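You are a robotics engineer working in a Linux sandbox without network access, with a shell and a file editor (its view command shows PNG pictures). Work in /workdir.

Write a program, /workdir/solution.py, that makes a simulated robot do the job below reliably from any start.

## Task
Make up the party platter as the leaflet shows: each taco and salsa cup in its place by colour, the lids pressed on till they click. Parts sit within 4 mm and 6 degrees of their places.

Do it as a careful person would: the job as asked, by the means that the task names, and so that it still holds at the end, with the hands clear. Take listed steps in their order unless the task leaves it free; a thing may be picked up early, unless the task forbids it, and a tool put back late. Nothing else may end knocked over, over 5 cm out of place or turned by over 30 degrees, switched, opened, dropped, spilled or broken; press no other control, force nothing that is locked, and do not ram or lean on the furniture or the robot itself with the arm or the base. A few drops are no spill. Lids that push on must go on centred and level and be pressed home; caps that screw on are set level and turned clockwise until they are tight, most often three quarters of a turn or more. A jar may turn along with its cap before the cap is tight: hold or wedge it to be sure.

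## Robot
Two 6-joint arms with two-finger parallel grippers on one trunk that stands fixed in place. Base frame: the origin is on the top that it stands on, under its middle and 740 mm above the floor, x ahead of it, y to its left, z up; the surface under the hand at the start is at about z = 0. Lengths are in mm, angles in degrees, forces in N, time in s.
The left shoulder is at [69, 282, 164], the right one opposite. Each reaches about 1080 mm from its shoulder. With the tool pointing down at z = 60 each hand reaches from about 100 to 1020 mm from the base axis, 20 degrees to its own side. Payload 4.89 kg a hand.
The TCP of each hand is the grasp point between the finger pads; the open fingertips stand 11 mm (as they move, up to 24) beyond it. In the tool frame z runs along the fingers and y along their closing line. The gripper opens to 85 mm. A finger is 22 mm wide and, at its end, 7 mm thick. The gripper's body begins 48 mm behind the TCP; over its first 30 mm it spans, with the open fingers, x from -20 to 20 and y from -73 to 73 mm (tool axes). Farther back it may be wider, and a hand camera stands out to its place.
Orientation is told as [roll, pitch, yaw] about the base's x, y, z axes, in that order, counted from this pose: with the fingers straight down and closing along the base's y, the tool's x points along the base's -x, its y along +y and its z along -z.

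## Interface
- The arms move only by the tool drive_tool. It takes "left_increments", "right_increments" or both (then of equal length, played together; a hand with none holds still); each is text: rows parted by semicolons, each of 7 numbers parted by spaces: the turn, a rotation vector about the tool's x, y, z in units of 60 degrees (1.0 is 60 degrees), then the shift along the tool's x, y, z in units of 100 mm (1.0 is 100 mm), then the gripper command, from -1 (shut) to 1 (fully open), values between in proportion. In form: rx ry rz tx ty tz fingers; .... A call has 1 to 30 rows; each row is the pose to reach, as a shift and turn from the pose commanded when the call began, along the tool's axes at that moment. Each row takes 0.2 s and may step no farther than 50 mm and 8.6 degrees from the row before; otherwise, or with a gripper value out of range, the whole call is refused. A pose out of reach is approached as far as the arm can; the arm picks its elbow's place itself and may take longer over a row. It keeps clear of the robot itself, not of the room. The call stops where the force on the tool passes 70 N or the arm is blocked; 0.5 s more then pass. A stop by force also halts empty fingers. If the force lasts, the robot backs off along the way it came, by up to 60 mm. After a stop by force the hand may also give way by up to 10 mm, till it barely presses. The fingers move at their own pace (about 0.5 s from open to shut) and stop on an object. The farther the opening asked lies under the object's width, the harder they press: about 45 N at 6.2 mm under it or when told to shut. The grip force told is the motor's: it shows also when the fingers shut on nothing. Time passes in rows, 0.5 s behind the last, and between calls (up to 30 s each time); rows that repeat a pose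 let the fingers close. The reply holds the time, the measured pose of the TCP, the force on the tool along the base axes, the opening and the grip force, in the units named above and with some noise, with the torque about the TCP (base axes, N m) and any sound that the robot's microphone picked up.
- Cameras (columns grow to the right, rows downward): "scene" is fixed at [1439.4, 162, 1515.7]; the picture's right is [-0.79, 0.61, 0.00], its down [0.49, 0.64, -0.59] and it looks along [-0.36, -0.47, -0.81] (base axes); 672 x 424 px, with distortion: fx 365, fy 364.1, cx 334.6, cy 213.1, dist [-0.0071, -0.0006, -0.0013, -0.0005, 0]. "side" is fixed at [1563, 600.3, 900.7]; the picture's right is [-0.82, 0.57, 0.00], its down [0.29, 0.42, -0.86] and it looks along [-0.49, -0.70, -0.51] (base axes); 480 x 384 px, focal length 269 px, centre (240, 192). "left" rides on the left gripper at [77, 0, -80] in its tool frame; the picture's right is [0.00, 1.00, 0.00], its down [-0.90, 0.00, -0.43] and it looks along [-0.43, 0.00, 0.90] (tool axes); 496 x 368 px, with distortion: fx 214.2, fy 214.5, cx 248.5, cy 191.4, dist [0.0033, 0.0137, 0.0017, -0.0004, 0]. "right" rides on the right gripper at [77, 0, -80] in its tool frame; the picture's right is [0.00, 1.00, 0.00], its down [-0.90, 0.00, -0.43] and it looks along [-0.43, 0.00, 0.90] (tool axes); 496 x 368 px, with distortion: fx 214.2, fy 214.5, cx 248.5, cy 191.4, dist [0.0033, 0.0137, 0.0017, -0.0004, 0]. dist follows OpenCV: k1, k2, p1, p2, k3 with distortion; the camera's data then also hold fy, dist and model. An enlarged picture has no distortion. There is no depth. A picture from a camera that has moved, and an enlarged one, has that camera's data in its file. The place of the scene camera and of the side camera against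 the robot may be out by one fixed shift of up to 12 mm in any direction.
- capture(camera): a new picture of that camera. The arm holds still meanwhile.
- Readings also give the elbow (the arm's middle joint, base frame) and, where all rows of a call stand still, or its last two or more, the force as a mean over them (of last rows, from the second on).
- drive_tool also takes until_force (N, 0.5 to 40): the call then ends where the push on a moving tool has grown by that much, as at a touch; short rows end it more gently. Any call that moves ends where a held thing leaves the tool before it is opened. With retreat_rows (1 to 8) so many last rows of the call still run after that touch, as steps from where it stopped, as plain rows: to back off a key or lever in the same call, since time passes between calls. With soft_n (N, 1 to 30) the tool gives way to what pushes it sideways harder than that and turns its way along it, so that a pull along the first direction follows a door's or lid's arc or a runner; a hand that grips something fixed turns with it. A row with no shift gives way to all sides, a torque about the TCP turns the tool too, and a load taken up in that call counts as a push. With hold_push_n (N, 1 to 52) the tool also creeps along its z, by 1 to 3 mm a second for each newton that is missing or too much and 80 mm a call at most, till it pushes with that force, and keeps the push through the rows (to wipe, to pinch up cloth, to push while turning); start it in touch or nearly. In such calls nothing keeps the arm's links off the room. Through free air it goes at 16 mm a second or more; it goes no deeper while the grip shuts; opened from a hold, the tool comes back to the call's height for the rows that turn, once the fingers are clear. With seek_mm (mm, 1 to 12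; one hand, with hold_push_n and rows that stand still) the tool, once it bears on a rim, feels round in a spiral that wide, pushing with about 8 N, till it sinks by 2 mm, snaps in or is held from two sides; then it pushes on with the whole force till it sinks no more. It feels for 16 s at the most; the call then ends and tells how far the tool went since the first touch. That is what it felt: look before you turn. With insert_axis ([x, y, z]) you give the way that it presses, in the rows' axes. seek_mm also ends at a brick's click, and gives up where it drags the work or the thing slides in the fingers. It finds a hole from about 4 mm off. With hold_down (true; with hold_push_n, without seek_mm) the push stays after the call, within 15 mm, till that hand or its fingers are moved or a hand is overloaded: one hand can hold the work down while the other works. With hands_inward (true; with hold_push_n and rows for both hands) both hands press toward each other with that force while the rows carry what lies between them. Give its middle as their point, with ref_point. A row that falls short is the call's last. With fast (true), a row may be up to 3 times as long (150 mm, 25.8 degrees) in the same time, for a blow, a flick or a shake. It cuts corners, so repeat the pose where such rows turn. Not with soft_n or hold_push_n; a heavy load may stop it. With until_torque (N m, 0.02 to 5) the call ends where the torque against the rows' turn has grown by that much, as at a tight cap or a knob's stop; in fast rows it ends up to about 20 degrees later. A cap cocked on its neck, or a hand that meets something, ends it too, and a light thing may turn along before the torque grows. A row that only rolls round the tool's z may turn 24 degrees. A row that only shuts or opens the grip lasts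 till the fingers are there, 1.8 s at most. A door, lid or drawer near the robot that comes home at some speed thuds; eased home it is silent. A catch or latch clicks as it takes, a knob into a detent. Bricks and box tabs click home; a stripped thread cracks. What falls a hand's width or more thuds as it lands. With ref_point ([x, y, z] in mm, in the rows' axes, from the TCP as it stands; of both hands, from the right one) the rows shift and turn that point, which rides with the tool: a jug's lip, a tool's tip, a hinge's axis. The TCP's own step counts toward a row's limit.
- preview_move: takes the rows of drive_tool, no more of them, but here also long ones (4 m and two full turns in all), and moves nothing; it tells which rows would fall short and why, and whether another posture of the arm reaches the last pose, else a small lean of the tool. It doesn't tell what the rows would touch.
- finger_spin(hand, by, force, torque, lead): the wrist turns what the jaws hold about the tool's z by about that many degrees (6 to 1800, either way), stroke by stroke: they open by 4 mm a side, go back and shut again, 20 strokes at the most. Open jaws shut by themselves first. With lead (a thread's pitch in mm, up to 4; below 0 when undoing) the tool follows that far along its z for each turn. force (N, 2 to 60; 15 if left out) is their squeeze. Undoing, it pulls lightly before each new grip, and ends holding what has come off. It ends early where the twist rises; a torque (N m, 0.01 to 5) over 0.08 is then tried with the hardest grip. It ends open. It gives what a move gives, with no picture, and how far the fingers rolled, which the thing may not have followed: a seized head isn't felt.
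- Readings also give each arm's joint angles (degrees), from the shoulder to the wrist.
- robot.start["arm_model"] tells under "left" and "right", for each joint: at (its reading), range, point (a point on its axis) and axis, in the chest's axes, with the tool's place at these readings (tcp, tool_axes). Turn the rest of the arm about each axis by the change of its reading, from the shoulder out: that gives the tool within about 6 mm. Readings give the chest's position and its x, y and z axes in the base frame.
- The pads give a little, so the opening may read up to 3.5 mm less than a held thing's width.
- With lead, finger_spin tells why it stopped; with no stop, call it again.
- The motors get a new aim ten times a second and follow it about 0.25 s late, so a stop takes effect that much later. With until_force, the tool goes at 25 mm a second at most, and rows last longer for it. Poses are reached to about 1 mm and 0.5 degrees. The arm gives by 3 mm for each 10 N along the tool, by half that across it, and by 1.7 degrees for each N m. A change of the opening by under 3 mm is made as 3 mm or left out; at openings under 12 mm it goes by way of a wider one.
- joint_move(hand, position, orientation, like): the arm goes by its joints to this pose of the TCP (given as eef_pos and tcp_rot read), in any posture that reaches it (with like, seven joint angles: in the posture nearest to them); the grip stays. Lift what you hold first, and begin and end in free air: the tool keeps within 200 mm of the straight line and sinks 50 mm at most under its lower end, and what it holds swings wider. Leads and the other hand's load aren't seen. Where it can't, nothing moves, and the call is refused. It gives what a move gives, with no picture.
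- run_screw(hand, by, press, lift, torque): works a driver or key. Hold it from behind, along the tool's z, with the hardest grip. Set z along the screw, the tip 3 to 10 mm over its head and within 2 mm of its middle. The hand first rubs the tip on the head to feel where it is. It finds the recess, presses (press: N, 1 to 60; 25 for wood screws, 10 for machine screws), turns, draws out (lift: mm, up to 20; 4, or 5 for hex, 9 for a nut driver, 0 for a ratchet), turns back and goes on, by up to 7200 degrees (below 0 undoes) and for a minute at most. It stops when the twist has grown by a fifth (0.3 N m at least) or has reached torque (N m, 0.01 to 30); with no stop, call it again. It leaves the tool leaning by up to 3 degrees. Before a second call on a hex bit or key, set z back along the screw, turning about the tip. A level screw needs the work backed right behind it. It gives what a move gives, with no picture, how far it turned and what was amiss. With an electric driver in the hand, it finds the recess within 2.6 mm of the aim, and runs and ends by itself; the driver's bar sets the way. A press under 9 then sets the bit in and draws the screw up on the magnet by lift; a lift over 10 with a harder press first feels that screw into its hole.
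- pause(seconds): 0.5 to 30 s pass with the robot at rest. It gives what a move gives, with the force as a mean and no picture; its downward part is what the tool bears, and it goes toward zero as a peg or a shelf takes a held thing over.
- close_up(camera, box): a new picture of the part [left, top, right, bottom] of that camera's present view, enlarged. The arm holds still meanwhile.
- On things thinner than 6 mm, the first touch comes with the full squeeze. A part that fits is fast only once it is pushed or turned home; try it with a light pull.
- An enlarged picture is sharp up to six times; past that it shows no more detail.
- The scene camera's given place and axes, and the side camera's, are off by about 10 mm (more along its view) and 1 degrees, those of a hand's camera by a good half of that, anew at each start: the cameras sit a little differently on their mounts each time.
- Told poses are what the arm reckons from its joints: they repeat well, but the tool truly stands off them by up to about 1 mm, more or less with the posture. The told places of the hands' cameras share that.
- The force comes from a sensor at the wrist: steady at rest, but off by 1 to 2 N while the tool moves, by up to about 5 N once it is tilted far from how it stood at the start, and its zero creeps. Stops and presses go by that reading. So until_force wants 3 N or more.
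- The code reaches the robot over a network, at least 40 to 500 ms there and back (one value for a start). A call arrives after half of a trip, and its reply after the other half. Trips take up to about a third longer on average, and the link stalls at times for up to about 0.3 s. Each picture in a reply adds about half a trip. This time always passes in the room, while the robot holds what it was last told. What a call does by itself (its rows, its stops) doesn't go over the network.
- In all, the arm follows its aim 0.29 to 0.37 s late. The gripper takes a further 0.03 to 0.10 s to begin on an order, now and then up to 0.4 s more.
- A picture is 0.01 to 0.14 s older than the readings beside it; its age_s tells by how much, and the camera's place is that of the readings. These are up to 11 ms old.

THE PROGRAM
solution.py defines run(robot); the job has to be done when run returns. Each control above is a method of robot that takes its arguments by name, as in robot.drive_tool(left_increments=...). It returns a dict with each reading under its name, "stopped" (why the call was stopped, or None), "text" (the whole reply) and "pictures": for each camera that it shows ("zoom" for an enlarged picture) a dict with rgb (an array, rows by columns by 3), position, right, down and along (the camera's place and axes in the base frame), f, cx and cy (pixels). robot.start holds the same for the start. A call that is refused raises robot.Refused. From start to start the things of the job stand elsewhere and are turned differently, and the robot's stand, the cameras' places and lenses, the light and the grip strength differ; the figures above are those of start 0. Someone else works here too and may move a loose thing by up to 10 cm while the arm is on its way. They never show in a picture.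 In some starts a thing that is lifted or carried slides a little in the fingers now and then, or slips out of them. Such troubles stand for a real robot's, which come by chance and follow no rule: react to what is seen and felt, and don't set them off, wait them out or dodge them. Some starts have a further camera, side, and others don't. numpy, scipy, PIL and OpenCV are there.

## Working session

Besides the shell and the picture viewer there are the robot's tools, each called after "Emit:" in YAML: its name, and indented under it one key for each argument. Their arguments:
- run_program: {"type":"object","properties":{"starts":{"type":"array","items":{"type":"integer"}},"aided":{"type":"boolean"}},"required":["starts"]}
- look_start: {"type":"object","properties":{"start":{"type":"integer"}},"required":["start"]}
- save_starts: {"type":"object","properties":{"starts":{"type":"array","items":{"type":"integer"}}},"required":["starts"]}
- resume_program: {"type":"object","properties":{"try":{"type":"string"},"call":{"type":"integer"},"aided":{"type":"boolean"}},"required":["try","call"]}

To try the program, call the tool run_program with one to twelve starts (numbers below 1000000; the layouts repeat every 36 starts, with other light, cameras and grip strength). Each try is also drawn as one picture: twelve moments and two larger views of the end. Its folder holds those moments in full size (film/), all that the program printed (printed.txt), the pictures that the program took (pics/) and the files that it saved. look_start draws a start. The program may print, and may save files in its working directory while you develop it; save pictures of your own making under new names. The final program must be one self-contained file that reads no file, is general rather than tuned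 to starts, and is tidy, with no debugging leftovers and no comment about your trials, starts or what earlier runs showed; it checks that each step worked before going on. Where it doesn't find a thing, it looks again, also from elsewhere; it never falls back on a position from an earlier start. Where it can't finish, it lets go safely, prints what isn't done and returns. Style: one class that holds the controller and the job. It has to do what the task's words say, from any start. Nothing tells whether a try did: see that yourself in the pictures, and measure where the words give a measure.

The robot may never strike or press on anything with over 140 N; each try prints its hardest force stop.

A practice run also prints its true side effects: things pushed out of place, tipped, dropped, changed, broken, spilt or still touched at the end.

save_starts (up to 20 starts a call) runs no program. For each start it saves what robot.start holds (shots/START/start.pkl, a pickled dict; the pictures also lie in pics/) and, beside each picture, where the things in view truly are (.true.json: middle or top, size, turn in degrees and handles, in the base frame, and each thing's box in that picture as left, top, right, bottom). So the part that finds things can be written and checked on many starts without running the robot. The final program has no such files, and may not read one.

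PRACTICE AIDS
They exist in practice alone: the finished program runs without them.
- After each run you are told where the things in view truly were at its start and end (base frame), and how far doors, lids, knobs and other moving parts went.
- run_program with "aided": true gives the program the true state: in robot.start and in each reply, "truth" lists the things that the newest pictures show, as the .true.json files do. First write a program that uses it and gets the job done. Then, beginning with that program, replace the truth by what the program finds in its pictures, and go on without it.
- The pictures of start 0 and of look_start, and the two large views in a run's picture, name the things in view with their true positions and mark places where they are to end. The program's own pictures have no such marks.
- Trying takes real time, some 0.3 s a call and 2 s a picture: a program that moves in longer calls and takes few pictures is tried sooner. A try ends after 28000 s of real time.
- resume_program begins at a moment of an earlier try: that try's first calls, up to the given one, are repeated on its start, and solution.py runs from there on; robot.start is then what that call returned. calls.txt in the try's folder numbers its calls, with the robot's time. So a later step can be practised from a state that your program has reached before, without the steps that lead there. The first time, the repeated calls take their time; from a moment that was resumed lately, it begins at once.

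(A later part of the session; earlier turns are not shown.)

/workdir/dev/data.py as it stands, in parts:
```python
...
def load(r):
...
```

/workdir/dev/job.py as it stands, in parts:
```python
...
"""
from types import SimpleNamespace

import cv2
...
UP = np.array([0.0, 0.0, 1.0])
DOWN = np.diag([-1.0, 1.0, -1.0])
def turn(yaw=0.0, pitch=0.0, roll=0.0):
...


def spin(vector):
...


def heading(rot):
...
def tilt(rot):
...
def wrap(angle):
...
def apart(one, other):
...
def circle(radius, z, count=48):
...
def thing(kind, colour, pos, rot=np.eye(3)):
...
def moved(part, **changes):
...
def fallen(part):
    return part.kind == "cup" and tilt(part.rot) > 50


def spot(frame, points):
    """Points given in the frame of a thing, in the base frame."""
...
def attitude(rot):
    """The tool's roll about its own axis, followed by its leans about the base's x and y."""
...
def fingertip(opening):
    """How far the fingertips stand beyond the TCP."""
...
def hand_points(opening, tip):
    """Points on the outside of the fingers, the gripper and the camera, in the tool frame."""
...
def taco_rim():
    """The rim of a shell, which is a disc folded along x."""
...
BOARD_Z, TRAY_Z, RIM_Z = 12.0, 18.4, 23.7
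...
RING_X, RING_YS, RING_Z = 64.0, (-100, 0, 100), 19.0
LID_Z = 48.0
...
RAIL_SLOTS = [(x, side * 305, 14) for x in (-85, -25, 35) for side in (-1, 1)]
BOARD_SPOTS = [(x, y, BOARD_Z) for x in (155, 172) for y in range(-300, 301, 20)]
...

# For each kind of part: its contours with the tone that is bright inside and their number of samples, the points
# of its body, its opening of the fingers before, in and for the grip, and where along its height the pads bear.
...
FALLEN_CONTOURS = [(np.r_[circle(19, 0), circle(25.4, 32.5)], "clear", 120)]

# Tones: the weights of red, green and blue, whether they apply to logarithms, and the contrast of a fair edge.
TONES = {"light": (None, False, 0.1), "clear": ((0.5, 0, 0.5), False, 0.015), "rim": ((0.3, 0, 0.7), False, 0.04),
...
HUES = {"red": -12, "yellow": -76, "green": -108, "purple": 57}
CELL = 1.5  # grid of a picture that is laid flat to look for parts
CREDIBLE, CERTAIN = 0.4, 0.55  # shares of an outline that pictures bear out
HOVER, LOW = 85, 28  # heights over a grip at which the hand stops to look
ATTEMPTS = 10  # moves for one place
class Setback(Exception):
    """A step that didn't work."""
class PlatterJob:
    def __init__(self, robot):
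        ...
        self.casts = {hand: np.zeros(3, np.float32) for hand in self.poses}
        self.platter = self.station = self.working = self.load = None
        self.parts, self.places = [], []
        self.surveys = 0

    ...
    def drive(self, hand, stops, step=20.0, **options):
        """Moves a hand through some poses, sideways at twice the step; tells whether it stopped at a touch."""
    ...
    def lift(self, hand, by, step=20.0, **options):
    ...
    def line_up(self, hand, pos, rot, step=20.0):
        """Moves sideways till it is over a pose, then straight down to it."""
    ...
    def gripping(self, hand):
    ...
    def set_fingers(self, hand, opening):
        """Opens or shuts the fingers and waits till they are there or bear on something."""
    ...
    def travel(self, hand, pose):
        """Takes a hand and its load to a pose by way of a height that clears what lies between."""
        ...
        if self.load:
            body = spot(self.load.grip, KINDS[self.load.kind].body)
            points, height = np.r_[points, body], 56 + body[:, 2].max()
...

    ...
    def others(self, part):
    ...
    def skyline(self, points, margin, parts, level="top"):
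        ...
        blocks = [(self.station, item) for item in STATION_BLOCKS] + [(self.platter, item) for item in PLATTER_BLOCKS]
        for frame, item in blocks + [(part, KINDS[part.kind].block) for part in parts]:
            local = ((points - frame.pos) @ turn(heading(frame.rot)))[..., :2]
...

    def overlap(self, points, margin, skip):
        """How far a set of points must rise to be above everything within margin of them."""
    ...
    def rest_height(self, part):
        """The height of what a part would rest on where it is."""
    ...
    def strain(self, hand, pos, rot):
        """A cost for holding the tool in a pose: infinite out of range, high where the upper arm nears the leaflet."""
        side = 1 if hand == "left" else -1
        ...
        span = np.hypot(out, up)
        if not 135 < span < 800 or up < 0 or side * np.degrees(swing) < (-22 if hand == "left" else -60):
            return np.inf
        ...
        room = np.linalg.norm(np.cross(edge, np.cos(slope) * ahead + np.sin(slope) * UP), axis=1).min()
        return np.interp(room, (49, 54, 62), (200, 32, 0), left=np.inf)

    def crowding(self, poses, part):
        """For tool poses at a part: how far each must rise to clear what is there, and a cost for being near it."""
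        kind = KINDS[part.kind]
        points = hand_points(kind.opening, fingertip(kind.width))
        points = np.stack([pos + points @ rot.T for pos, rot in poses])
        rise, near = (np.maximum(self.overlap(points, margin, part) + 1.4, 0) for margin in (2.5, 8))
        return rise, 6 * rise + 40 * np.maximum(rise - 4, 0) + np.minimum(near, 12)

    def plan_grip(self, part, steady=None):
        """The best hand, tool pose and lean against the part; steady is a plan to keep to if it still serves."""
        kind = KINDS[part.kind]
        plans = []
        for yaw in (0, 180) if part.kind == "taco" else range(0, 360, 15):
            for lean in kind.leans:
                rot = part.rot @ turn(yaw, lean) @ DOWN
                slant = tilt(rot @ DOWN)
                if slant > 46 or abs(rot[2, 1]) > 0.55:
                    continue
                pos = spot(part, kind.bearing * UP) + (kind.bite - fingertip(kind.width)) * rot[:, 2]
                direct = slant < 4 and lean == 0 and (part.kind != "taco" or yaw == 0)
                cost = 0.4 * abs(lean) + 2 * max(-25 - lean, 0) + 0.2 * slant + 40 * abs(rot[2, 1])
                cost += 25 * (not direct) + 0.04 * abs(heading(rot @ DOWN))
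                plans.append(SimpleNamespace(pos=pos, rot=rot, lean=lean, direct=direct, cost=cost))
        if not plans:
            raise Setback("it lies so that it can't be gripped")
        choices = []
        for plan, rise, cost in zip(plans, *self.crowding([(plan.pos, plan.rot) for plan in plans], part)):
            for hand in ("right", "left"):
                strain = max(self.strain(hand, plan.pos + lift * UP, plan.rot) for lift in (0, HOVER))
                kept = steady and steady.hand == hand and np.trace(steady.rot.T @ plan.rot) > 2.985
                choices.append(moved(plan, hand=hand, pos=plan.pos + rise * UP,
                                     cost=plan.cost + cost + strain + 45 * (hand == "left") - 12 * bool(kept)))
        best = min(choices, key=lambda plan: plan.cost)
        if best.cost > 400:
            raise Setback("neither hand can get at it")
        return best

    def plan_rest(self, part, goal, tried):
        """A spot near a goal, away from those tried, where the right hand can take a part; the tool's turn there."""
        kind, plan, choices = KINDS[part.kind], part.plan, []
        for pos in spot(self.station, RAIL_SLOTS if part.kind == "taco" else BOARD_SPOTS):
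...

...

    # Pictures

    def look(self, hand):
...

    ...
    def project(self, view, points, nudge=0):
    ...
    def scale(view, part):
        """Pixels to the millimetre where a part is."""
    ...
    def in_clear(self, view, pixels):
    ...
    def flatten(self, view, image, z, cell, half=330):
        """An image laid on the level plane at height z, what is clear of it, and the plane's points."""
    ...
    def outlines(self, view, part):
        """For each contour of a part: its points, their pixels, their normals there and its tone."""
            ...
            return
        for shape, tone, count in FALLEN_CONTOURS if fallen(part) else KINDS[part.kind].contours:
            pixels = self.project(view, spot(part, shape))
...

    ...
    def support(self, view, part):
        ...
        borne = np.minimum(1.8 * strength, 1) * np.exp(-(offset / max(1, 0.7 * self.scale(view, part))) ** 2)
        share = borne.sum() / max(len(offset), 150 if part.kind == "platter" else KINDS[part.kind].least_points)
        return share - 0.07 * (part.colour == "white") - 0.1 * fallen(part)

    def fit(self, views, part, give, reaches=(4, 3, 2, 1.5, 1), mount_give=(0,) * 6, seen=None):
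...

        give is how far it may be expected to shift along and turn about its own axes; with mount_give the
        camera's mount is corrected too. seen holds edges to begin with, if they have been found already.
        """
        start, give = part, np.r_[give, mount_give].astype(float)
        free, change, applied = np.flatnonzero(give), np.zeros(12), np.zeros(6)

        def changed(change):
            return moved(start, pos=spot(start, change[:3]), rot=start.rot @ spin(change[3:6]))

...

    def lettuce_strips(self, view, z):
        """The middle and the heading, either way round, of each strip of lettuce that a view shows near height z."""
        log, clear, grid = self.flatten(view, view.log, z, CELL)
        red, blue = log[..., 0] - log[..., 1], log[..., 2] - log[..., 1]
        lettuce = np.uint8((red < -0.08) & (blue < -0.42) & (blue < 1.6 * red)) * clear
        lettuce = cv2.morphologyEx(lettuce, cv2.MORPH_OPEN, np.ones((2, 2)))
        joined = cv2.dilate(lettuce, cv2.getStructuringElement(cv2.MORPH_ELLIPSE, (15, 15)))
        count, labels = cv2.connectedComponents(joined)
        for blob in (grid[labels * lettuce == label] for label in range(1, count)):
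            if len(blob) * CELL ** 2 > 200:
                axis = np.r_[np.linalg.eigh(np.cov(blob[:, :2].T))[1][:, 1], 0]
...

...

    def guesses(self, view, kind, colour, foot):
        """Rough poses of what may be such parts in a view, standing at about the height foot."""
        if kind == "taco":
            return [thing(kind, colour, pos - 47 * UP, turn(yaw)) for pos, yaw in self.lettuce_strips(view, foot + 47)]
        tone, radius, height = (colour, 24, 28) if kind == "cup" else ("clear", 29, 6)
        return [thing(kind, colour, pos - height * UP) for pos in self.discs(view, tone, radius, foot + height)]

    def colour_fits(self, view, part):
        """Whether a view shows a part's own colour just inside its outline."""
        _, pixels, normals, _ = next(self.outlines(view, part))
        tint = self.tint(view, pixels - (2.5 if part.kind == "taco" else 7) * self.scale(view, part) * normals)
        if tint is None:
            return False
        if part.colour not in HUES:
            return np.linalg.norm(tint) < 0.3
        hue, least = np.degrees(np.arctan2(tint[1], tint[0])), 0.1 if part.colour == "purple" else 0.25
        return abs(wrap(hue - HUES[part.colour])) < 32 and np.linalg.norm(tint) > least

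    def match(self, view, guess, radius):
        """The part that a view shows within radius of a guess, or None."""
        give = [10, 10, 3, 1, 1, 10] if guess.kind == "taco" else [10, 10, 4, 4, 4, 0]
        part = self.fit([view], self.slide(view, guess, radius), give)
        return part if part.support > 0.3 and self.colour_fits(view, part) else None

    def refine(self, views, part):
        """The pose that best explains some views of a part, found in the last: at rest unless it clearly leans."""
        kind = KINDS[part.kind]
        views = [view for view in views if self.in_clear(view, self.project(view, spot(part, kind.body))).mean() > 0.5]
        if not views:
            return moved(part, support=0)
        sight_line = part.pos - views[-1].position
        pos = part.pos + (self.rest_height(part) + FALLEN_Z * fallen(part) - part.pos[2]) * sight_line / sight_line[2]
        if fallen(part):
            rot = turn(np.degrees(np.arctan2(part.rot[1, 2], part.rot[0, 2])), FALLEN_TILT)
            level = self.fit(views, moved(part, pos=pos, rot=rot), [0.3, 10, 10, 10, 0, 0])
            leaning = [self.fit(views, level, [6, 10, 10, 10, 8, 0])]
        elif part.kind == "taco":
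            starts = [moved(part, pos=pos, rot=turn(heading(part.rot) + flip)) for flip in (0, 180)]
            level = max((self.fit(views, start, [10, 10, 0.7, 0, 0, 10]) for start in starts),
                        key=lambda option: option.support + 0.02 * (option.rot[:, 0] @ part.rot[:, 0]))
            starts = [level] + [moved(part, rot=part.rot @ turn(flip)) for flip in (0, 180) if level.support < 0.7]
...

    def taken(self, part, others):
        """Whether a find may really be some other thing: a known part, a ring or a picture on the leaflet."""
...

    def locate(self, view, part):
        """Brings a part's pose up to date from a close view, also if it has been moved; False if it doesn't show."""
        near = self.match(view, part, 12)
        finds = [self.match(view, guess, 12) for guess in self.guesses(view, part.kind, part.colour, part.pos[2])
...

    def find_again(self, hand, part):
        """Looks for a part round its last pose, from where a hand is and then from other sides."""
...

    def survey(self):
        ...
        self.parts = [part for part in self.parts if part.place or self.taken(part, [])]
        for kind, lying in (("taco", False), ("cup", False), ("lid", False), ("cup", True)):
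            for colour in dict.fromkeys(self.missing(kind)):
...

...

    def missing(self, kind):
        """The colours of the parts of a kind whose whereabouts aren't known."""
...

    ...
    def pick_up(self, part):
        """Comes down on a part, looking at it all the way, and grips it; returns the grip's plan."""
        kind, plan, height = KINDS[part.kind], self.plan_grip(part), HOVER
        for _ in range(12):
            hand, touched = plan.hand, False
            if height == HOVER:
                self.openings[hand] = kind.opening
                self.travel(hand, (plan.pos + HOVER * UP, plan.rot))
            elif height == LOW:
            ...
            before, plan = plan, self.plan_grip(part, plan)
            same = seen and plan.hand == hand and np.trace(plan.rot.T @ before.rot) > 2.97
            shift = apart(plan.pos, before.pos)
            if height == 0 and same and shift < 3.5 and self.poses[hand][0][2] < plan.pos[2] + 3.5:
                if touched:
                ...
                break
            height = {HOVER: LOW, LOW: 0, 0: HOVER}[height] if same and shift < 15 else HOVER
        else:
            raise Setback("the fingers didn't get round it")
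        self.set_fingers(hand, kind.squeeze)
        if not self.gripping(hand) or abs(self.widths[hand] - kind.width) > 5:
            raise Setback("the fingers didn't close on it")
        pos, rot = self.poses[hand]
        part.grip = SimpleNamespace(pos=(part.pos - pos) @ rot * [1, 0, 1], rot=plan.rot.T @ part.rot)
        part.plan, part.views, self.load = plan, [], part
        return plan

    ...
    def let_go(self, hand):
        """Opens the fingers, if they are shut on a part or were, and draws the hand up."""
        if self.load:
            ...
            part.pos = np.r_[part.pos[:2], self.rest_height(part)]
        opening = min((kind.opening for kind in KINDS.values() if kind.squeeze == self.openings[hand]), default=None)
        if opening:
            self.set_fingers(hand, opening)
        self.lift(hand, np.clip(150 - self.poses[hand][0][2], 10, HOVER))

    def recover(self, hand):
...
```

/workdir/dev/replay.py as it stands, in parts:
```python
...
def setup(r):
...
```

```bash
cd /workdir/dev && cat > ed1.py <<'E'
s=open('job.py').read()
def rep(a,b,n=1):
    global s
    assert s.count(a)==n,(s.count(a),a)
    s=s.replace(a,b)
rep('''from types import SimpleNamespace
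''','''from itertools import product
from types import SimpleNamespace
''')
rep('''    return part.kind == "cup" and tilt(part.rot) > 50
''','''    return part.kind in FALLEN and tilt(part.rot) > 50


def form_of(part):
    return (FALLEN if fallen(part) else KINDS)[part.kind]


def has_colour(tint, colour):
    """Whether tints (red and blue against green) are of a colour."""
    red, blue = tint[..., 0], tint[..., 1]
    if colour == "lettuce":
        return (red < -0.08) & (blue < -0.42) & (blue < 1.6 * red)
    if colour not in HUES:
        return np.hypot(red, blue) < 0.3
    off = abs(wrap(np.degrees(np.arctan2(blue, red)) - HUES[colour]))
    return (off < 32) & (np.hypot(red, blue) > (0.1 if colour == "purple" else 0.25))
''')
a=s.index('# For each kind of part:'); b=s.index('# Tones:')
s=s[:a]+'''# For each kind of part: its contours with the tone that is bright inside and their number of samples; the points of
# its body; its tilt and its foot's height at rest, and the least tilt that counts as leaning; the fingers' opening
# before, in and for the grip; where along its height and how deep the pads bear; the tool's turns against it.
DICE = np.r_[circle(3.25, 0, 12), circle(2.4, 2.2, 8), circle(2.4, -2.2, 8)]
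TOMATOES = [(-30, -0.1, 49.8), (-10, -2.5, 52.4), (10, 5.8, 53.6), (30.4, -3.4, 48)]
KINDS = {
    "taco": SimpleNamespace(
        colours=("yellow", "purple", "red"), least_points=130,
        contours=[(taco_rim(), None, 120)] + [(DICE + middle, "tomato", 12) for middle in TOMATOES],
        body=np.array([(x, y, 0) for x in range(-66, 67, 12) for y in (-14, 14)]),
        block=block(0, 0, 50, 4, 62, radius=17), tilt=0, foot=0, level=5,
        opening=52, width=40, squeeze=35, bearing=52, bite=8, yaws=(0, 180), rolls=(-14, 0, 14), leans=(-15, 0, 15)),
    "cup": SimpleNamespace(
        colours=("red", "green", "white"), least_points=100,
        contours=[(circle(23.3, 27.3), None, 64), (circle(26.4, 32.5), "rim", 64)],
        body=np.r_[circle(19, 0, 12), circle(26.4, 33, 12)],
        block=block(0, 0, 0, 0, 33, LID_Z - RING_Z, 26.5), tilt=0, foot=0, level=10,
        opening=66, width=52, squeeze=47, bearing=31, bite=9, yaws=range(0, 360, 15), rolls=(0,),
        leans=range(-90, 91, 15)),
    "lid": SimpleNamespace(
        colours=(None,), least_points=78,
        contours=[(circle(28.6, 4.6), "clear", 48), (circle(28.8, 10.5), "clear", 48)],
        body=circle(29, 0, 12), block=block(0, 0, 0, 0, 12, radius=29), tilt=0, foot=0, level=10,
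        opening=70, width=58, squeeze=54, bearing=6, bite=4.5, yaws=range(0, 360, 15), rolls=(0,), leans=(-15, 0, 15)),
}
# The same for parts that have fallen over about their x. Such a taco is gripped from its fold to its rim.
FALLEN = {
    "taco": moved(KINDS["taco"], contours=KINDS["taco"].contours[:1], least_points=110,
                  block=block(0, -28, 48, 10, 33, radius=20), tilt=79, foot=8.7,
                  opening=67, width=57, squeeze=54, bearing=28.5, bite=12, rolls=(-91, -85, -79, -67, 67, 79, 85, 91)),
    "cup": moved(KINDS["cup"], contours=[(np.r_[circle(19, 0), circle(25.4, 32.5)], "clear", 120)], tilt=77, foot=18.5),
}
SLIDING_TILT = 44  # at which a taco that is laid on the edge of a slot slides into it and stands up

'''+s[b:]
rep('''        self.platter = self.station = self.working = self.load = None
''','''        self.platter = self.station = self.working = self.load = self.release = None
''')
rep("body = spot(self.load.grip, KINDS[self.load.kind].body)","body = spot(self.load.grip, form_of(self.load).body)")
rep("[(part, KINDS[part.kind].block) for part in parts]","[(part, form_of(part).block) for part in parts]")
rep('''        """A cost for holding the tool in a pose: infinite out of range, high where the upper arm nears the leaflet."""''',
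    '''        """A cost for a tool pose: infinite out of range, high where the upper arm nears the wrist or the leaflet."""''')
rep("if not 135 < span < 800 or up < 0 or","if not 155 < span < 800 or out < 60 or up < 0 or")
rep("return np.interp(room, (49, 54, 62), (200, 32, 0), left=np.inf)","return np.interp(room, (49, 54, 62), (200, 32, 0), left=np.inf) + 6 * max(82 - out, 0)")
a=s.index('    def crowding('); b=s.index('    # Pictures')
s=s[:a]+'''    def crowding(self, poses, part):
        """For tool poses at a part: how far each must rise to clear what is there, and a cost for being near it."""
        form = form_of(part)
        points = hand_points(form.opening, fingertip(form.width))
        points = np.stack([pos + points @ rot.T for pos, rot in poses])
        rise, near = (np.maximum(self.overlap(points, margin, part) + 1.4, 0) for margin in (2.5, 8))
        return rise, 6 * rise + 40 * np.maximum(rise - 4, 0) + np.minimum(near, 12)

    def plan_grip(self, part, steady=None):
        """The best hand, tool pose and turns against the part; steady is a plan to keep to if it still serves."""
        form, plans, choices = form_of(part), [], []
        for yaw, roll, lean in product(form.yaws, form.rolls, form.leans):
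            rot = part.rot @ turn(yaw, 0, roll) @ turn(0, lean) @ DOWN
            slant = tilt(rot @ DOWN)
            if slant > 46 or abs(rot[2, 1]) > 0.55:
                continue
            pos = spot(part, form.bearing * UP) + (form.bite - fingertip(form.width)) * rot[:, 2]
            direct = slant < 4 and lean == roll == 0 and (part.kind != "taco" or yaw == 0)
            cost = 0.4 * abs(lean) + 2 * max(-25 - lean, 0) + 0.2 * slant + 40 * abs(rot[2, 1])
            cost += 25 * (not direct) + 0.04 * abs(heading(rot @ DOWN))
            cost += 2 * (abs(abs(roll) - form.tilt) + abs(lean)) * (part.kind == "taco")
            plans.append(SimpleNamespace(pos=pos, rot=rot, roll=roll, lean=lean, direct=direct, cost=cost))
        if not plans:
            raise Setback("it lies so that it can't be gripped")
        for plan, rise, cost in zip(plans, *self.crowding([(plan.pos, plan.rot) for plan in plans], part)):
            for hand in ("right", "left"):
                strain = max(self.strain(hand, plan.pos + lift * UP, plan.rot) for lift in (rise, HOVER))
                kept = steady and steady.hand == hand and np.trace(steady.rot.T @ plan.rot) > 2.993
                choices.append(moved(plan, hand=hand, pos=plan.pos + rise * UP,
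                                     cost=plan.cost + cost + strain + 45 * (hand == "left") - 12 * bool(kept)))
        best = min(choices, key=lambda plan: plan.cost)
        if best.cost > 400:
            raise Setback("neither hand can get at it")
        return best

    def plan_rest(self, part, goal, tried):
        """A spot near a goal, away from those tried, where the right hand can take a part; the tool's turn there."""
        form, plan, taco, choices = form_of(part), part.plan, part.kind == "taco", []
        sliding = taco and fallen(part)
        roll, lean = plan.roll - np.sign(plan.roll) * SLIDING_TILT * sliding, np.clip(plan.lean, -25, 58)
        rots = [self.station.rot @ turn(yaw, 0, roll) @ turn(0, lean) @ DOWN
                for yaw in ((-90, 90) if taco else (-135, -90, -45, 45, 90, 135))]
        for pos in spot(self.station, RAIL_SLOTS if taco else BOARD_SPOTS):
            nearest = min([apart(pos, other.pos) for other in self.others(part)] + [110])
            blocked = nearest < 45 if taco else self.overlap(pos + form.body, 10, part) > 1
            blocked = blocked or any(apart(pos, other) < 50 for other in tried)
            cost = 0.05 * apart(pos, goal) + (2 if sliding else 0.4) * (110 - nearest) + 400 * blocked
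            cost += 3 * self.strain("right", pos + (KINDS[part.kind].bearing + 15) * UP, DOWN)
            feet = [pos + sliding * (5 * rot @ part.grip.rot[:, 2] + 20 * UP) for rot in rots]
            poses = [(self.pose_for(part, foot, rot), rot) for foot, rot in zip(feet, rots)]
            for foot, (at, rot), crowding in zip(feet, poses, self.crowding(poses, part)[1]):
                strain = max(self.strain(plan.hand, at + lift * UP, rot) for lift in (0, HOVER))
                twist = abs(attitude(rot)[0] - attitude(plan.rot)[0])
                choices.append((cost + crowding + strain + 0.02 * twist, foot, rot))
        return min(choices, key=lambda choice: choice[0])[1:]

    @staticmethod
    def pose_for(part, pos, rot):
        """Where the TCP is when a held part stands at pos with the tool turned by rot."""
        body = spot(part.grip, form_of(part).body) @ rot.T
        foot = rot @ part.grip.pos
        return pos - np.r_[foot[:2], foot[2] if tilt(rot @ part.grip.rot) < 10 else body[:, 2].min()]

'''+s[b:]
rep("in FALLEN_CONTOURS if fallen(part) else KINDS[part.kind].contours:","in form_of(part).contours:")
rep("else KINDS[part.kind].least_points)","else form_of(part).least_points)")
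rep("give is how far it may be expected to shift along and turn about its own axes; with mount_give the\n        camera's mount is corrected too. seen holds edges to begin with, if they have been found already.",
    "give is how far it may be expected to shift along and turn about level axes with its heading; with\n        mount_give the camera's mount is corrected too. seen holds edges to begin with, if they are known already.")
rep('''        start, give = part, np.r_[give, mount_give].astype(float)
''','''        start, axes, give = part, turn(heading(part.rot)), np.r_[give, mount_give].astype(float)
''')
rep("return moved(start, pos=spot(start, change[:3]), rot=start.rot @ spin(change[3:6]))","return moved(start, pos=start.pos + axes @ change[:3], rot=spin(axes @ change[3:6]) @ start.rot)")
rep('''    def lettuce_strips(self, view, z):
        """The middle and the heading, either way round, of each strip of lettuce that a view shows near height z."""
        log, clear, grid = self.flatten(view, view.log, z, CELL)
        red, blue = log[..., 0] - log[..., 1], log[..., 2] - log[..., 1]
        lettuce = np.uint8((red < -0.08) & (blue < -0.42) & (blue < 1.6 * red)) * clear
        lettuce = cv2.morphologyEx(lettuce, cv2.MORPH_OPEN, np.ones((2, 2)))
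        joined = cv2.dilate(lettuce, cv2.getStructuringElement(cv2.MORPH_ELLIPSE, (15, 15)))
        count, labels = cv2.connectedComponents(joined)
        for blob in (grid[labels * lettuce == label] for label in range(1, count)):
''','''    def strips(self, view, colour, z):
        """The middle and the heading, either way round, of each taco-long patch of a colour near height z."""
        log, clear, grid = self.flatten(view, view.log, z, CELL)
        grain, gap = (2, 15) if colour == "lettuce" else (7, 1)
        mask = has_colour(log[..., ::2] - log[..., 1:2], colour) * clear
        mask = cv2.morphologyEx(mask, cv2.MORPH_OPEN, np.ones((grain, grain)))
        joined = cv2.dilate(mask, cv2.getStructuringElement(cv2.MORPH_ELLIPSE, (gap, gap)))
        count, labels = cv2.connectedComponents(joined)
        for blob in (grid[labels * mask == label] for label in range(1, count)):
''')
a=s.index('    def guesses('); b=s.index('    def taken(')
s=s[:a]+'''    def guesses(self, view, kind, colour, foot):
        """Rough poses of what may be such parts in a view, standing at about the height foot."""
        if kind == "taco":
            strips = self.strips(view, "lettuce", foot + 47)
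            return [thing(kind, colour, pos - 47 * UP, turn(yaw)) for pos, yaw in strips]
        tone, radius, height = (colour, 24, 28) if kind == "cup" else ("clear", 29, 6)
        return [thing(kind, colour, pos - height * UP) for pos in self.discs(view, tone, radius, foot + height)]

    def fallen_guesses(self, view, kind, colour):
        """For each thing in a view that may be such a part on its side, the rough poses that it may have."""
        def lying(middle, yaw, offset):
            rot = turn(yaw, 0, FALLEN[kind].tilt)
            return thing(kind, colour, middle - rot @ offset, rot)

        if kind == "cup":
            return [[lying(guess.pos + 22 * UP, yaw, 14 * UP) for yaw in range(0, 360, 30)]
                    for guess in self.guesses(view, kind, colour, BOARD_Z + 1)]
        return [[lying(pos, yaw, (0, 12, 25))] for z in (38, 76) for pos, yaw in self.strips(view, colour, z)]

    def match(self, view, guess, radius):
        """The part that a view shows within radius of a guess, with its own colour just inside its outline, or None."""
        give = [10, 10, 3, 1, 1, 10] if guess.kind == "taco" else [10, 10, 4, 4, 4, 4 * fallen(guess)]
        part = self.fit([view], self.slide(view, guess, radius), give)
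        _, pixels, normals, _ = next(self.outlines(view, part))
        tint = self.tint(view, pixels - (2.5 if part.kind == "taco" else 7) * self.scale(view, part) * normals)
        return part if part.support > 0.3 and tint is not None and has_colour(tint, part.colour) else None

    def refine(self, views, part):
        """The pose that best explains some views of a part, found in the last: at rest unless it clearly leans."""
        form = form_of(part)
        views = [view for view in views if self.in_clear(view, self.project(view, spot(part, form.body))).mean() > 0.5]
        if not views:
            return moved(part, support=0)
        sight_line = part.pos - views[-1].position
        pos = part.pos + (self.rest_height(part) + form.foot - part.pos[2]) * sight_line / sight_line[2]
        if fallen(part):
            rot = turn(np.degrees(np.arctan2(part.rot[0, 2], -part.rot[1, 2])), 0, form.tilt)
            level = self.fit(views, moved(part, pos=pos, rot=rot), [10, 10, 0.3, 0, 0, 10])
            starts = [level, part] + [moved(part, rot=part.rot @ turn(0, 0, roll)) for roll in (-25, 25)]
            leaning = [self.fit(views, start, [10, 10, 6, 8, 8, 10]) for start in starts]
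        elif part.kind == "taco":
            starts = [moved(part, pos=pos, rot=turn(heading(part.rot) + flip)) for flip in (0, 180)]
            level = max((self.fit(views, start, [10, 10, 0.7, 0, 0, 10]) for start in starts),
                        key=lambda option: option.support + 0.02 * (option.rot[:, 0] @ part.rot[:, 0]))
            starts = [level] + [moved(part, rot=part.rot @ turn(flip)) for flip in (0, 180) if level.support < 0.7]
            leaning = [self.fit(views, start, [10, 10, 6, 8, 8, 10]) for start in starts]
        else:
            level = self.fit(views, moved(part, pos=pos, rot=np.eye(3)), [10, 10, 0.3, 0, 0, 0])
            rots = [part.rot] + [spin(18 * axis) for axis in circle(1, 0, 4)] if level.support < 0.8 else []
            leaning = [self.fit(views, moved(part, rot=rot), [10, 10, 6, 10, 10, 0]) for rot in rots]
        leaning = [one for one in leaning if tilt(one.rot) > form.level or abs(one.pos[2] - level.pos[2]) > 7]
        best = max([level] + leaning, key=lambda option: option.support + 0.08 * (option is level))
        return moved(best, views=views)

'''+s[b:]
a=s.index('        for kind, lying in (("taco", False)'); b=s.index('    def missing(')
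s=s[:a]+'''        for kinds, least in ((KINDS, CERTAIN), (FALLEN, CREDIBLE)):
            for kind in kinds:
                for colour in dict.fromkeys(self.missing(kind)):
                    self.search(views, kind, colour, kinds is FALLEN, finds)
            for find in sorted(finds, key=lambda find: -find.support):
                if find.support > least and find.colour in self.missing(find.kind) and not self.taken(find, self.parts):
                    self.parts.append(find)

    def search(self, views, kind, colour, lying, finds):
        """Adds to finds whatever else looks like such a part in some views, standing or lying on its side."""
        radius = 16 if kind == "taco" or lying else 5
        for view in views:
            for starts in (self.fallen_guesses(view, kind, colour) if lying
                           else [[guess] for guess in self.guesses(view, kind, colour, BOARD_Z + 1)]):
                known = self.parts + [find for find in finds if find.support > CERTAIN]
                matches = [self.match(view, start, radius) for start in starts if not self.taken(start, known)]
                if any(matches):
                    best = max(filter(None, matches), key=lambda match: match.support)
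                    finds.append(self.refine([other for other in views if other is not view] + [view], best))

'''+s[b:]
rep('''        kind, plan, height = KINDS[part.kind], self.plan_grip(part), HOVER
        for _ in range(12):
            hand, touched = plan.hand, False
            if height == HOVER:
                self.openings[hand] = kind.opening
''','''        plan, height = self.plan_grip(part), HOVER
        for _ in range(12):
            hand, form, touched = plan.hand, form_of(part), False
            if height == HOVER:
                self.openings[hand] = form.opening
''')
rep("same = seen and plan.hand == hand and np.trace","same = seen and form is form_of(part) and plan.hand == hand and np.trace")
rep('''            same = seen and form is form_of(part) and plan.hand == hand and np.trace(plan.rot.T @ before.rot) > 2.97
''','''            same = seen and (plan.hand, form_of(part)) == (hand, form) and np.trace(plan.rot.T @ before.rot) > 2.97
'''.replace("(plan.hand, form_of(part)) == (hand, form)","plan.hand == hand and form_of(part) is form"))
rep('''        self.set_fingers(hand, kind.squeeze)
        if not self.gripping(hand) or abs(self.widths[hand] - kind.width) > 5:
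            raise Setback("the fingers didn't close on it")
        pos, rot = self.poses[hand]
        part.grip = SimpleNamespace(pos=(part.pos - pos) @ rot * [1, 0, 1], rot=plan.rot.T @ part.rot)
''','''        self.release = form.opening
        self.set_fingers(hand, form.squeeze)
        if not self.gripping(hand) or abs(self.widths[hand] - form.width) > 5:
            raise Setback("the fingers didn't close on it")
        (pos, rot), held = self.poses[hand], plan.rot.T @ part.rot
        bearing = (spot(part, form.bearing * UP) - pos) @ rot * [1, 0, 1]
        part.grip = SimpleNamespace(pos=bearing - form.bearing * held[:, 2], rot=held)
''')
rep('''        opening = min((kind.opening for kind in KINDS.values() if kind.squeeze == self.openings[hand]), default=None)
        if opening:
            self.set_fingers(hand, opening)
        self.lift(hand, np.clip(150 - self.poses[hand][0][2], 10, HOVER))
''','''        opening, self.release = self.release, None
        if opening:
            self.set_fingers(hand, opening)
        pos, rot = self.poses[hand]
        back = pos - 30 * rot[:, 2]
        self.drive(hand, [(back, rot), (back + np.clip(150 - back[2], 0, 55) * UP, rot)])
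''')
rep('"""Opens the fingers, if they are shut on a part or were, and draws the hand up."""','"""Opens the fingers, if they are shut on a part or were, and draws them off it along their length."""')
open('job.py','w').write(s)
E
python3 ed1.py && python3 -m py_compile job.py && awk 'length>120' job.py; grep -n "KINDS\[" job.py; cat t16.py
```

```text
210:    "taco": moved(KINDS["taco"], contours=KINDS["taco"].contours[:1], least_points=110,
213:    "cup": moved(KINDS["cup"], contours=[(np.r_[circle(19, 0), circle(25.4, 32.5)], "clear", 120)], tilt=77, foot=18.5),
425:            cost += 3 * self.strain("right", pos + (KINDS[part.kind].bearing + 15) * UP, DOWN)
699:        tacos = self.read_labels(views, SLOT_LABELS, KINDS["taco"].colours * 2)
700:        cups = self.read_labels(views, RING_LABELS, KINDS["cup"].colours)
from data import *
import time
class J(PlatterJob):
    def looks(s,hand,frame,poses): return s.V[hand]
for r in RUNS:
    j,S=load(r); j.__class__=J; j.surveys=0
    sv=[s for i,s in enumerate(S) if s['tag']=='survey' or i==4]
    j.V={h:[view(j,s) for s in sv if s['cam']==h] for h in('left','right')}
    T={}
    for s in sv:
        for p in truth_parts(s): T[tuple(np.round(p.centre/8))+(p.kind,)]=p
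    t=time.time(); j.survey(); out=[]
    for p in j.parts:
        q=min((q for q in T.values() if q.kind==p.kind and q.colour==p.colour),key=lambda q:apart(q.pos,p.pos)); c=spot(p,[0,0,{'taco':28.5,'cup':16.5,'lid':6}[p.kind]]); e=np.linalg.norm(c-q.centre)
        if e>3 or q.tilt>2 or tilt(p.rot)>2 or p.support<.5 or (p.kind=='taco' and abs(wrap(heading(p.rot)-heading(q.rot)))>4): out.append(f'{p.kind} {p.colour} e{e:.0f} T{tilt(p.rot):.0f}/{q.tilt} s{p.support:.2f} y{wrap(heading(p.rot)-heading(q.rot)):.0f}')
    print(r[-7:],'%.1fs'%(time.time()-t),[j.missing(k) for k in KINDS],out)
```

```bash
cd /workdir/dev && cat > ed2.py <<'E'
s=open('job.py').read()
def rep(a,b,n=1):
    global s
    assert s.count(a)==n,(s.count(a),a)
    s=s.replace(a,b)
rep("apart(pos, other) < 50 for other in tried","apart(pos, other) < 1.4 * form.width for other in tried")
rep('''        plan, height = self.plan_grip(part), HOVER
        for _ in range(12):
            hand, form, touched = plan.hand, form_of(part), False
            if height == HOVER:
                self.openings[hand] = form.opening
                self.travel(hand, (plan.pos + HOVER * UP, plan.rot))
            elif height == LOW:
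                self.line_up(hand, plan.pos + LOW * UP, plan.rot)
            else:
                self.drive(hand, [(plan.pos + LOW * UP, plan.rot)])
                touched = self.drive(hand, [(plan.pos, plan.rot)], 5, until_force=4)
            seen = self.locate(self.look(hand), part)
            if not seen and height == HOVER:
''','''        plan, stage = self.plan_grip(part), "high"
        for _ in range(12):
            hand, form, touched = plan.hand, form_of(part), False
            if stage == "high":
                self.openings[hand] = form.opening
                self.travel(hand, (plan.pos + HOVER * UP, plan.rot))
            elif stage == "low":
                self.line_up(hand, plan.pos + form.low * UP, plan.rot)
            else:
                self.drive(hand, [(plan.pos + form.low * UP, plan.rot)])
                touched = self.drive(hand, [(plan.pos, plan.rot)], 5, until_force=4)
            seen = self.locate(self.look(hand), part)
            if not seen and stage == "high":
''')
rep("if height == 0 and same","if stage == \"down\" and same")
rep('''            height = {HOVER: LOW, LOW: 0, 0: HOVER}[height] if same and shift < 15 else HOVER
''','''            stage = {"high": "low", "low": "down", "down": "high"}[stage] if same and shift < 15 else "high"
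''')
rep("HOVER, LOW = 85, 28  # heights over a grip at which the hand stops to look","HOVER = 85  # height over a grip at which the hand first stops to look")
a=s.index('# For each kind of part:'); b=s.index('SLIDING_TILT = 44')
s=s[:a]+'''# For each kind of part:
#   contours: its shapes, each with the tone that is bright inside it and its number of samples
#   body, block: the room that it takes up when carried and when standing
#   tilt, foot, level: its tilt and the height of its foot at rest, and the least tilt that counts as leaning
#   opening, width, squeeze: the fingers' opening before, in and for the grip
#   bearing, bite, low: where along its height the pads bear, how deep, and how far above that they are clear of it
#   yaws, rolls, leans: the turns that the tool may have against it
DICE = np.r_[circle(3.25, 0, 12), circle(2.4, 2.2, 8), circle(2.4, -2.2, 8)]
TOMATOES = [(-30, -0.1, 49.8), (-10, -2.5, 52.4), (10, 5.8, 53.6), (30.4, -3.4, 48)]
KINDS = {
    "taco": SimpleNamespace(
        colours=("yellow", "purple", "red"), least_points=130,
        contours=[(taco_rim(), None, 120)] + [(DICE + middle, "tomato", 12) for middle in TOMATOES],
        body=np.array([(x, y, 0) for x in range(-66, 67, 12) for y in (-14, 14)]),
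        block=block(0, 0, 50, 4, 62, radius=17), tilt=0, foot=0, level=5,
        opening=52, width=40, squeeze=35, bearing=52, bite=8, low=28,
        yaws=(0, 180), rolls=(-14, 0, 14), leans=(-15, 0, 15)),
    "cup": SimpleNamespace(
        colours=("red", "green", "white"), least_points=100,
        contours=[(circle(23.3, 27.3), None, 64), (circle(26.4, 32.5), "rim", 64)],
        body=np.r_[circle(19, 0, 12), circle(26.4, 33, 12)],
        block=block(0, 0, 0, 0, 33, LID_Z - RING_Z, 26.5), tilt=0, foot=0, level=10,
        opening=66, width=52, squeeze=47, bearing=31, bite=9, low=28,
        yaws=range(0, 360, 15), rolls=(0,), leans=range(-90, 91, 15)),
    "lid": SimpleNamespace(
        colours=(None,), least_points=78,
        contours=[(circle(28.6, 4.6), "clear", 48), (circle(28.8, 10.5), "clear", 48)],
        body=circle(29, 0, 12), block=block(0, 0, 0, 0, 12, radius=29), tilt=0, foot=0, level=10,
        opening=70, width=58, squeeze=54, bearing=6, bite=4.5, low=28,
        yaws=range(0, 360, 15), rolls=(0,), leans=(-15, 0, 15)),
}
# The same for parts that have fallen over about their x. Such a taco is gripped from its fold to its rim.
FALLEN = {
    "taco": moved(KINDS["taco"], least_points=110, contours=KINDS["taco"].contours[:1],
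                  block=block(0, -28, 48, 10, 33, radius=20), tilt=79, foot=8.7,
                  opening=67, width=57, squeeze=54, bearing=28.5, bite=12, low=45,
                  rolls=(-91, -85, -79, -67, 67, 79, 85, 91)),
    "cup": moved(KINDS["cup"], contours=[(np.r_[circle(19, 0), circle(25.4, 32.5)], "clear", 120)],
                 tilt=77, foot=18.5),
}
'''+s[b:]
open('job.py','w').write(s)
E
python3 ed2.py && python3 -m py_compile job.py && awk 'length>120' job.py; grep -n "LOW" job.py
cat > t46.py <<'E'
"""replays the surveys of a recorded run with the current job"""
from replay import *
import sys,time
def truth_at(L,ns):
    T={}
    for n in ns:
        for t in L[n][2]['truth']:
            if t['name'].endswith('taco') or 'salsa' in t['name'] or 'lid' in t['name']: T[t['name'],tuple(np.round(np.array(t['centre'])/10))]=t
    return list(T.values())
class J(PlatterJob):
    def looks(s,hand,frame,poses): return s.V[hand]
def survey_at(j,L,first,last):
    ns=[n for n in range(first,last+1) if L[n][0]=='capture']
    j.__class__=J; j.V={h:[view_at(j,L,n) for n in ns if L[n][1]['camera']==h] for h in ('left','right')}
    j.parts=[]; t=time.time(); j.survey(); T=truth_at(L,ns); out=[]
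    for p in j.parts:
        c=spot(p,[0,0,{'taco':28.5,'cup':16.5,'lid':6}[p.kind]]); q=min(T,key=lambda t:np.linalg.norm(c-t['centre'])); e=np.linalg.norm(c-q['centre'])
        if e>3 or q.get('tilt',0)>2 or tilt(p.rot)>2 or p.support<.5: out.append(f"{p.kind} {p.colour} e{e:.0f} T{tilt(p.rot):.0f}/{q.get('tilt')} s{p.support:.2f} v{len(p.views)}")
    print(last,'%.1fs'%(time.time()-t),[j.missing(k) for k in KINDS],out)
    return j
if __name__=='__main__':
    j,L=setup('021_start38')
    for a,b in ((102,119),(120,135),(136,153),(154,171)):
        survey_at(j,L,a,b)
    p=[p for p in j.parts if fallen(p)][0]
    pl=j.plan_grip(p); print(pl.hand,pl.pos,attitude(pl.rot),pl.roll,pl.lean,pl.cost)
E
python3 t46.py
```

```text
119 13.5s [['yellow'], [], []] ['taco purple e1 T0/0 s0.47 v3', 'taco red e2 T0/0 s0.47 v3']
135 7.0s [['red'], [], []] ['taco yellow e1 T79/79 s0.76 v1', 'taco purple e1 T0/0 s0.44 v1', 'taco yellow e1 T0/0 s0.43 v2']
153 13.1s [['red'], [], []] ['taco yellow e1 T79/79 s0.80 v1', 'taco purple e1 T0/0 s0.49 v3']
171 10.4s [['purple'], [], []] ['taco yellow e3 T80/79 s0.65 v2', 'taco red e2 T0/0 s0.49 v3']
right [ 237.62 -322.09   41.56] [88.72 -0.75 12.8 ] -67 0 162.03242394453082
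```

```bash
cd /workdir/dev && sed -i 's/rolls=(-91, -85, -79, -67, 67, 79, 85, 91)/rolls=(-91, -79, -73, -67, 67, 73, 79, 91)/' job.py && cat > t47.py <<'E'
from t46 import *
j,L=setup('021_start38')
ims=[]
for a,b in ((102,119),(120,135),(136,153),(154,171)):
    ns=[n for n in range(a,b+1) if L[n][0]=='capture'][-3:]
    row=[]
    for n in ns:
        v=view_at(j,L,n); row.append(cv2.resize(L[n][2]['pictures']['right']['rgb'],None,fx=.66,fy=.66))
        for st in j.fallen_guesses(v,'taco','yellow'):
            if apart(st[0].pos,np.array([220,-323,0]))<60:
                m=j.match(v,st[0],16); print(n,st[0].pos,round(heading(st[0].rot)),m and (m.pos,round(m.support,2),round(j.refine([v],m).support,2)))
    ims.append(np.hstack(row))
cv2.imwrite('/tmp/a.png',cv2.cvtColor(np.vstack(ims),cv2.COLOR_RGB2BGR))
E
python3 t47.py
```

```text
115 [ 220.97 -313.69   21.45] 116 None
115 [ 260.89 -294.02   21.45] -64 None
115 [ 238.53 -325.68   59.45] 114 None
117 [ 228.17 -331.25   21.45] 49 None
117 [ 261.77 -360.43   21.45] -131 None
117 [ 244.51 -327.33   59.45] 48 None
131 [ 239.63 -345.53   21.45] 21 None
131 [ 272.52 -349.82   59.45] 20 None
133 [ 217.4  -324.7    21.45] 94 (array([ 207.51, -321.78,   22.06]), np.float64(0.79), np.float64(0.76))
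133 [ 261.82 -321.96   21.45] -86 None
133 [ 233.23 -336.53   59.45] 93 (array([ 226.58, -343.91,   59.3 ]), np.float64(0.31), np.float64(0.76))
133 [ 277.68 -334.35   59.45] -87 None
151 [ 219.67 -320.96   21.45] 87 (array([ 207.13, -321.13,   21.7 ]), np.float64(0.8), np.float64(0.79))
151 [ 264.12 -323.17   21.45] -93 None
151 [ 242.94 -317.72   59.45] 86 (array([ 234.71, -308.6 ,   59.35]), np.float64(0.32), np.float64(0.8))
153 [ 256.69 -324.96   21.45] 64 None
167 [ 219.99 -325.61   21.45] 89 (array([ 207.28, -321.57,   22.57]), np.float64(0.79), np.float64(0.74))
167 [ 264.48 -326.24   21.45] -91 None
167 [ 245.66 -337.92   59.45] 87 None
```

View /tmp/a.png

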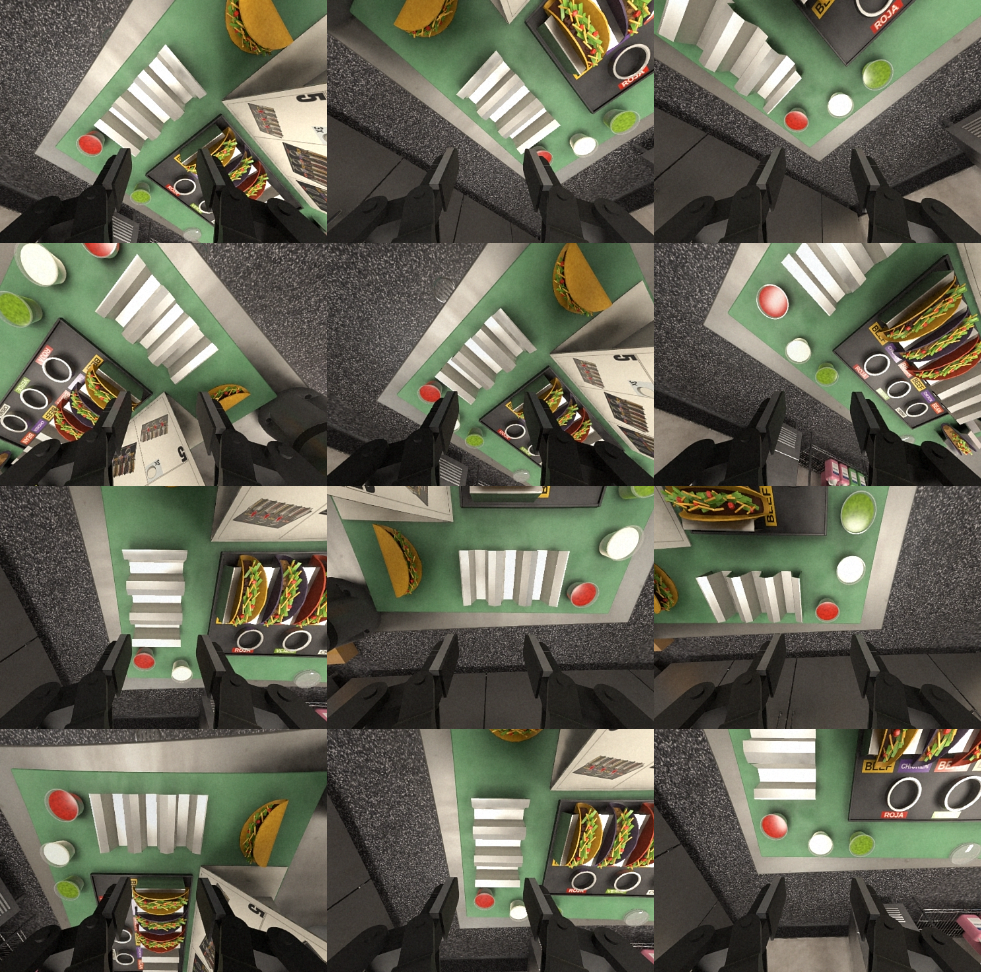

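```bash
cd /workdir/dev && cat > ed3.py <<'E'
s=open('job.py').read()
def rep(a,b,n=1):
    global s
    assert s.count(a)==n,(s.count(a),a)
    s=s.replace(a,b)
a=s.index('    def guesses('); b=s.index('    def match(')
s=s[:a]+'''    def guesses(self, view, like, lying):
        """For each thing in a view that may be like a part, standing or lying on its side: the poses it may have."""
        def guess(middle, offset, yaw=0):
            rot = turn(yaw, 0, FALLEN[like.kind].tilt if lying else 0)
            return thing(like.kind, like.colour, middle - rot @ offset, rot)

        foot = like.pos[2]
        if like.kind == "lid":
            return [[guess(pos, 6 * UP)] for pos in self.discs(view, "clear", 29, foot + 6) if not lying]
        if like.kind == "cup":
            return [[guess(pos - 6 * UP, 14 * UP, yaw) for yaw in range(0, 360, 30)] if lying else [guess(pos, 28 * UP)]
                    for pos in self.discs(view, like.colour, 24, foot + 28)]
        if lying:
            return [[guess(pos, (0, 12, 32), yaw)] for z in (38, 76) for pos, yaw in self.strips(view, like.colour, z)]
        return [[guess(pos, 47 * UP, yaw)] for pos, yaw in self.strips(view, "lettuce", foot + 47)]

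'''+s[b:]
rep('''    def refine(self, views, part):''','''    def matches(self, view, like, lying, known, within=np.inf):
        """The parts like one, and within a distance of it, that a view shows besides the known ones."""
        radius = 16 if like.kind == "taco" or lying else 8
        for starts in self.guesses(view, like, lying):
            found = [self.match(view, start, radius) for start in starts
                     if apart(start.pos, like.pos) < within and not self.taken(start, known)]
            if any(found):
                yield max(filter(None, found), key=lambda match: match.support)

    def refine(self, views, part):''')
a=s.index('        near = self.match(view, part, 12)'); b=s.index('    def find_again(')
s=s[:a]+'''        for lying in (False, True):
            near = None if lying else self.match(view, part, 12)
            finds = filter(None, [near, *self.matches(view, part, lying, self.others(part), 140)])
            find = max(finds, key=lambda find: find.support + 0.15 * (find is near), default=None)
            if find:
                find = self.refine(part.views[-1:] * bool(apart(find.pos, part.pos) < 6) + [view], find)
            if find and find.support >= CREDIBLE:
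                part.pos, part.rot, part.support, part.views = find.pos, find.rot, find.support, find.views
                return True
        return False

'''+s[b:]
a=s.index('        for kinds, least in ((KINDS'); b=s.index('    def missing(')
s=s[:a]+'''        for lying, least in ((False, CERTAIN), (True, CREDIBLE)):
            wanted = [thing(kind, colour, BOARD_Z * UP) for kind in KINDS for colour in sorted(set(self.missing(kind)))]
            for like, view in product(wanted, views):
                known = self.parts + [find for find in finds if find.support > CERTAIN]
                finds += [self.refine([other for other in views if other is not view] + [view], match)
                          for match in self.matches(view, like, lying, known)]
            for find in sorted(finds, key=lambda find: -find.support):
                if find.support > least and find.colour in self.missing(find.kind) and not self.taken(find, self.parts):
                    self.parts.append(find)

'''+s[b:]
open('job.py','w').write(s)
E
python3 ed3.py && python3 -m py_compile job.py && awk 'length>120' job.py; python3 t46.py; python3 t16.py
```

```text
119 12.2s [['yellow'], [], []] ['taco red e2 T0/0 s0.47 v3', 'taco purple e1 T0/0 s0.46 v3']
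135 6.5s [['red'], [], []] ['taco yellow e1 T79/79 s0.76 v1', 'taco purple e1 T0/0 s0.45 v1', 'taco yellow e1 T0/0 s0.42 v2']
153 11.9s [['red'], [], []] ['taco yellow e1 T79/79 s0.80 v1', 'taco purple e1 T0/0 s0.49 v3']
171 10.5s [['purple'], [], []] ['taco yellow e3 T80/79 s0.65 v2', 'taco red e2 T0/0 s0.49 v3']
right [ 237.56 -322.11   41.53] [88.68 -0.74 12.75] -67 0 163.058257989095
_start2 10.6s [[], [], []] []
_start6 13.6s [[], [], []] ['taco purple e2 T8/8 s0.68 y0']
_start0 17.4s [[], [], []] ['cup green e15 T49/0 s0.54 y-49']
start10 18.3s [[], [], []] ['lid None e1 T13/15 s0.68 y0', 'cup white e0 T77/78 s0.50 y85']
start12 12.1s [[], [], []] ['lid None e2 T11/14 s0.67 y-0']
start17 13.0s [[], [], []] []
start18 10.8s [[], [], []] []
_start4 18.7s [[], [], []] []
start37 9.9s [[], [], []] []
start39 13.6s [[], [], []] []
start41 10.7s [[], [], []] []
start43 13.1s [[], ['green'], []] ['taco purple e3 T0/0 s0.57 y1']
start45 13.9s [[], [], []] []
start47 18.2s [[], ['green'], []] []
start49 19.4s [[], [], []] ['cup green e2 T0/0 s0.47 y0']
start51 10.5s [[], [], []] ['lid None e1 T23/25 s0.62 y0']
start55 10.2s [[], [], []] ['lid None e4 T14/15 s0.58 y2']
start56 12.3s [[], [], []] []
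```

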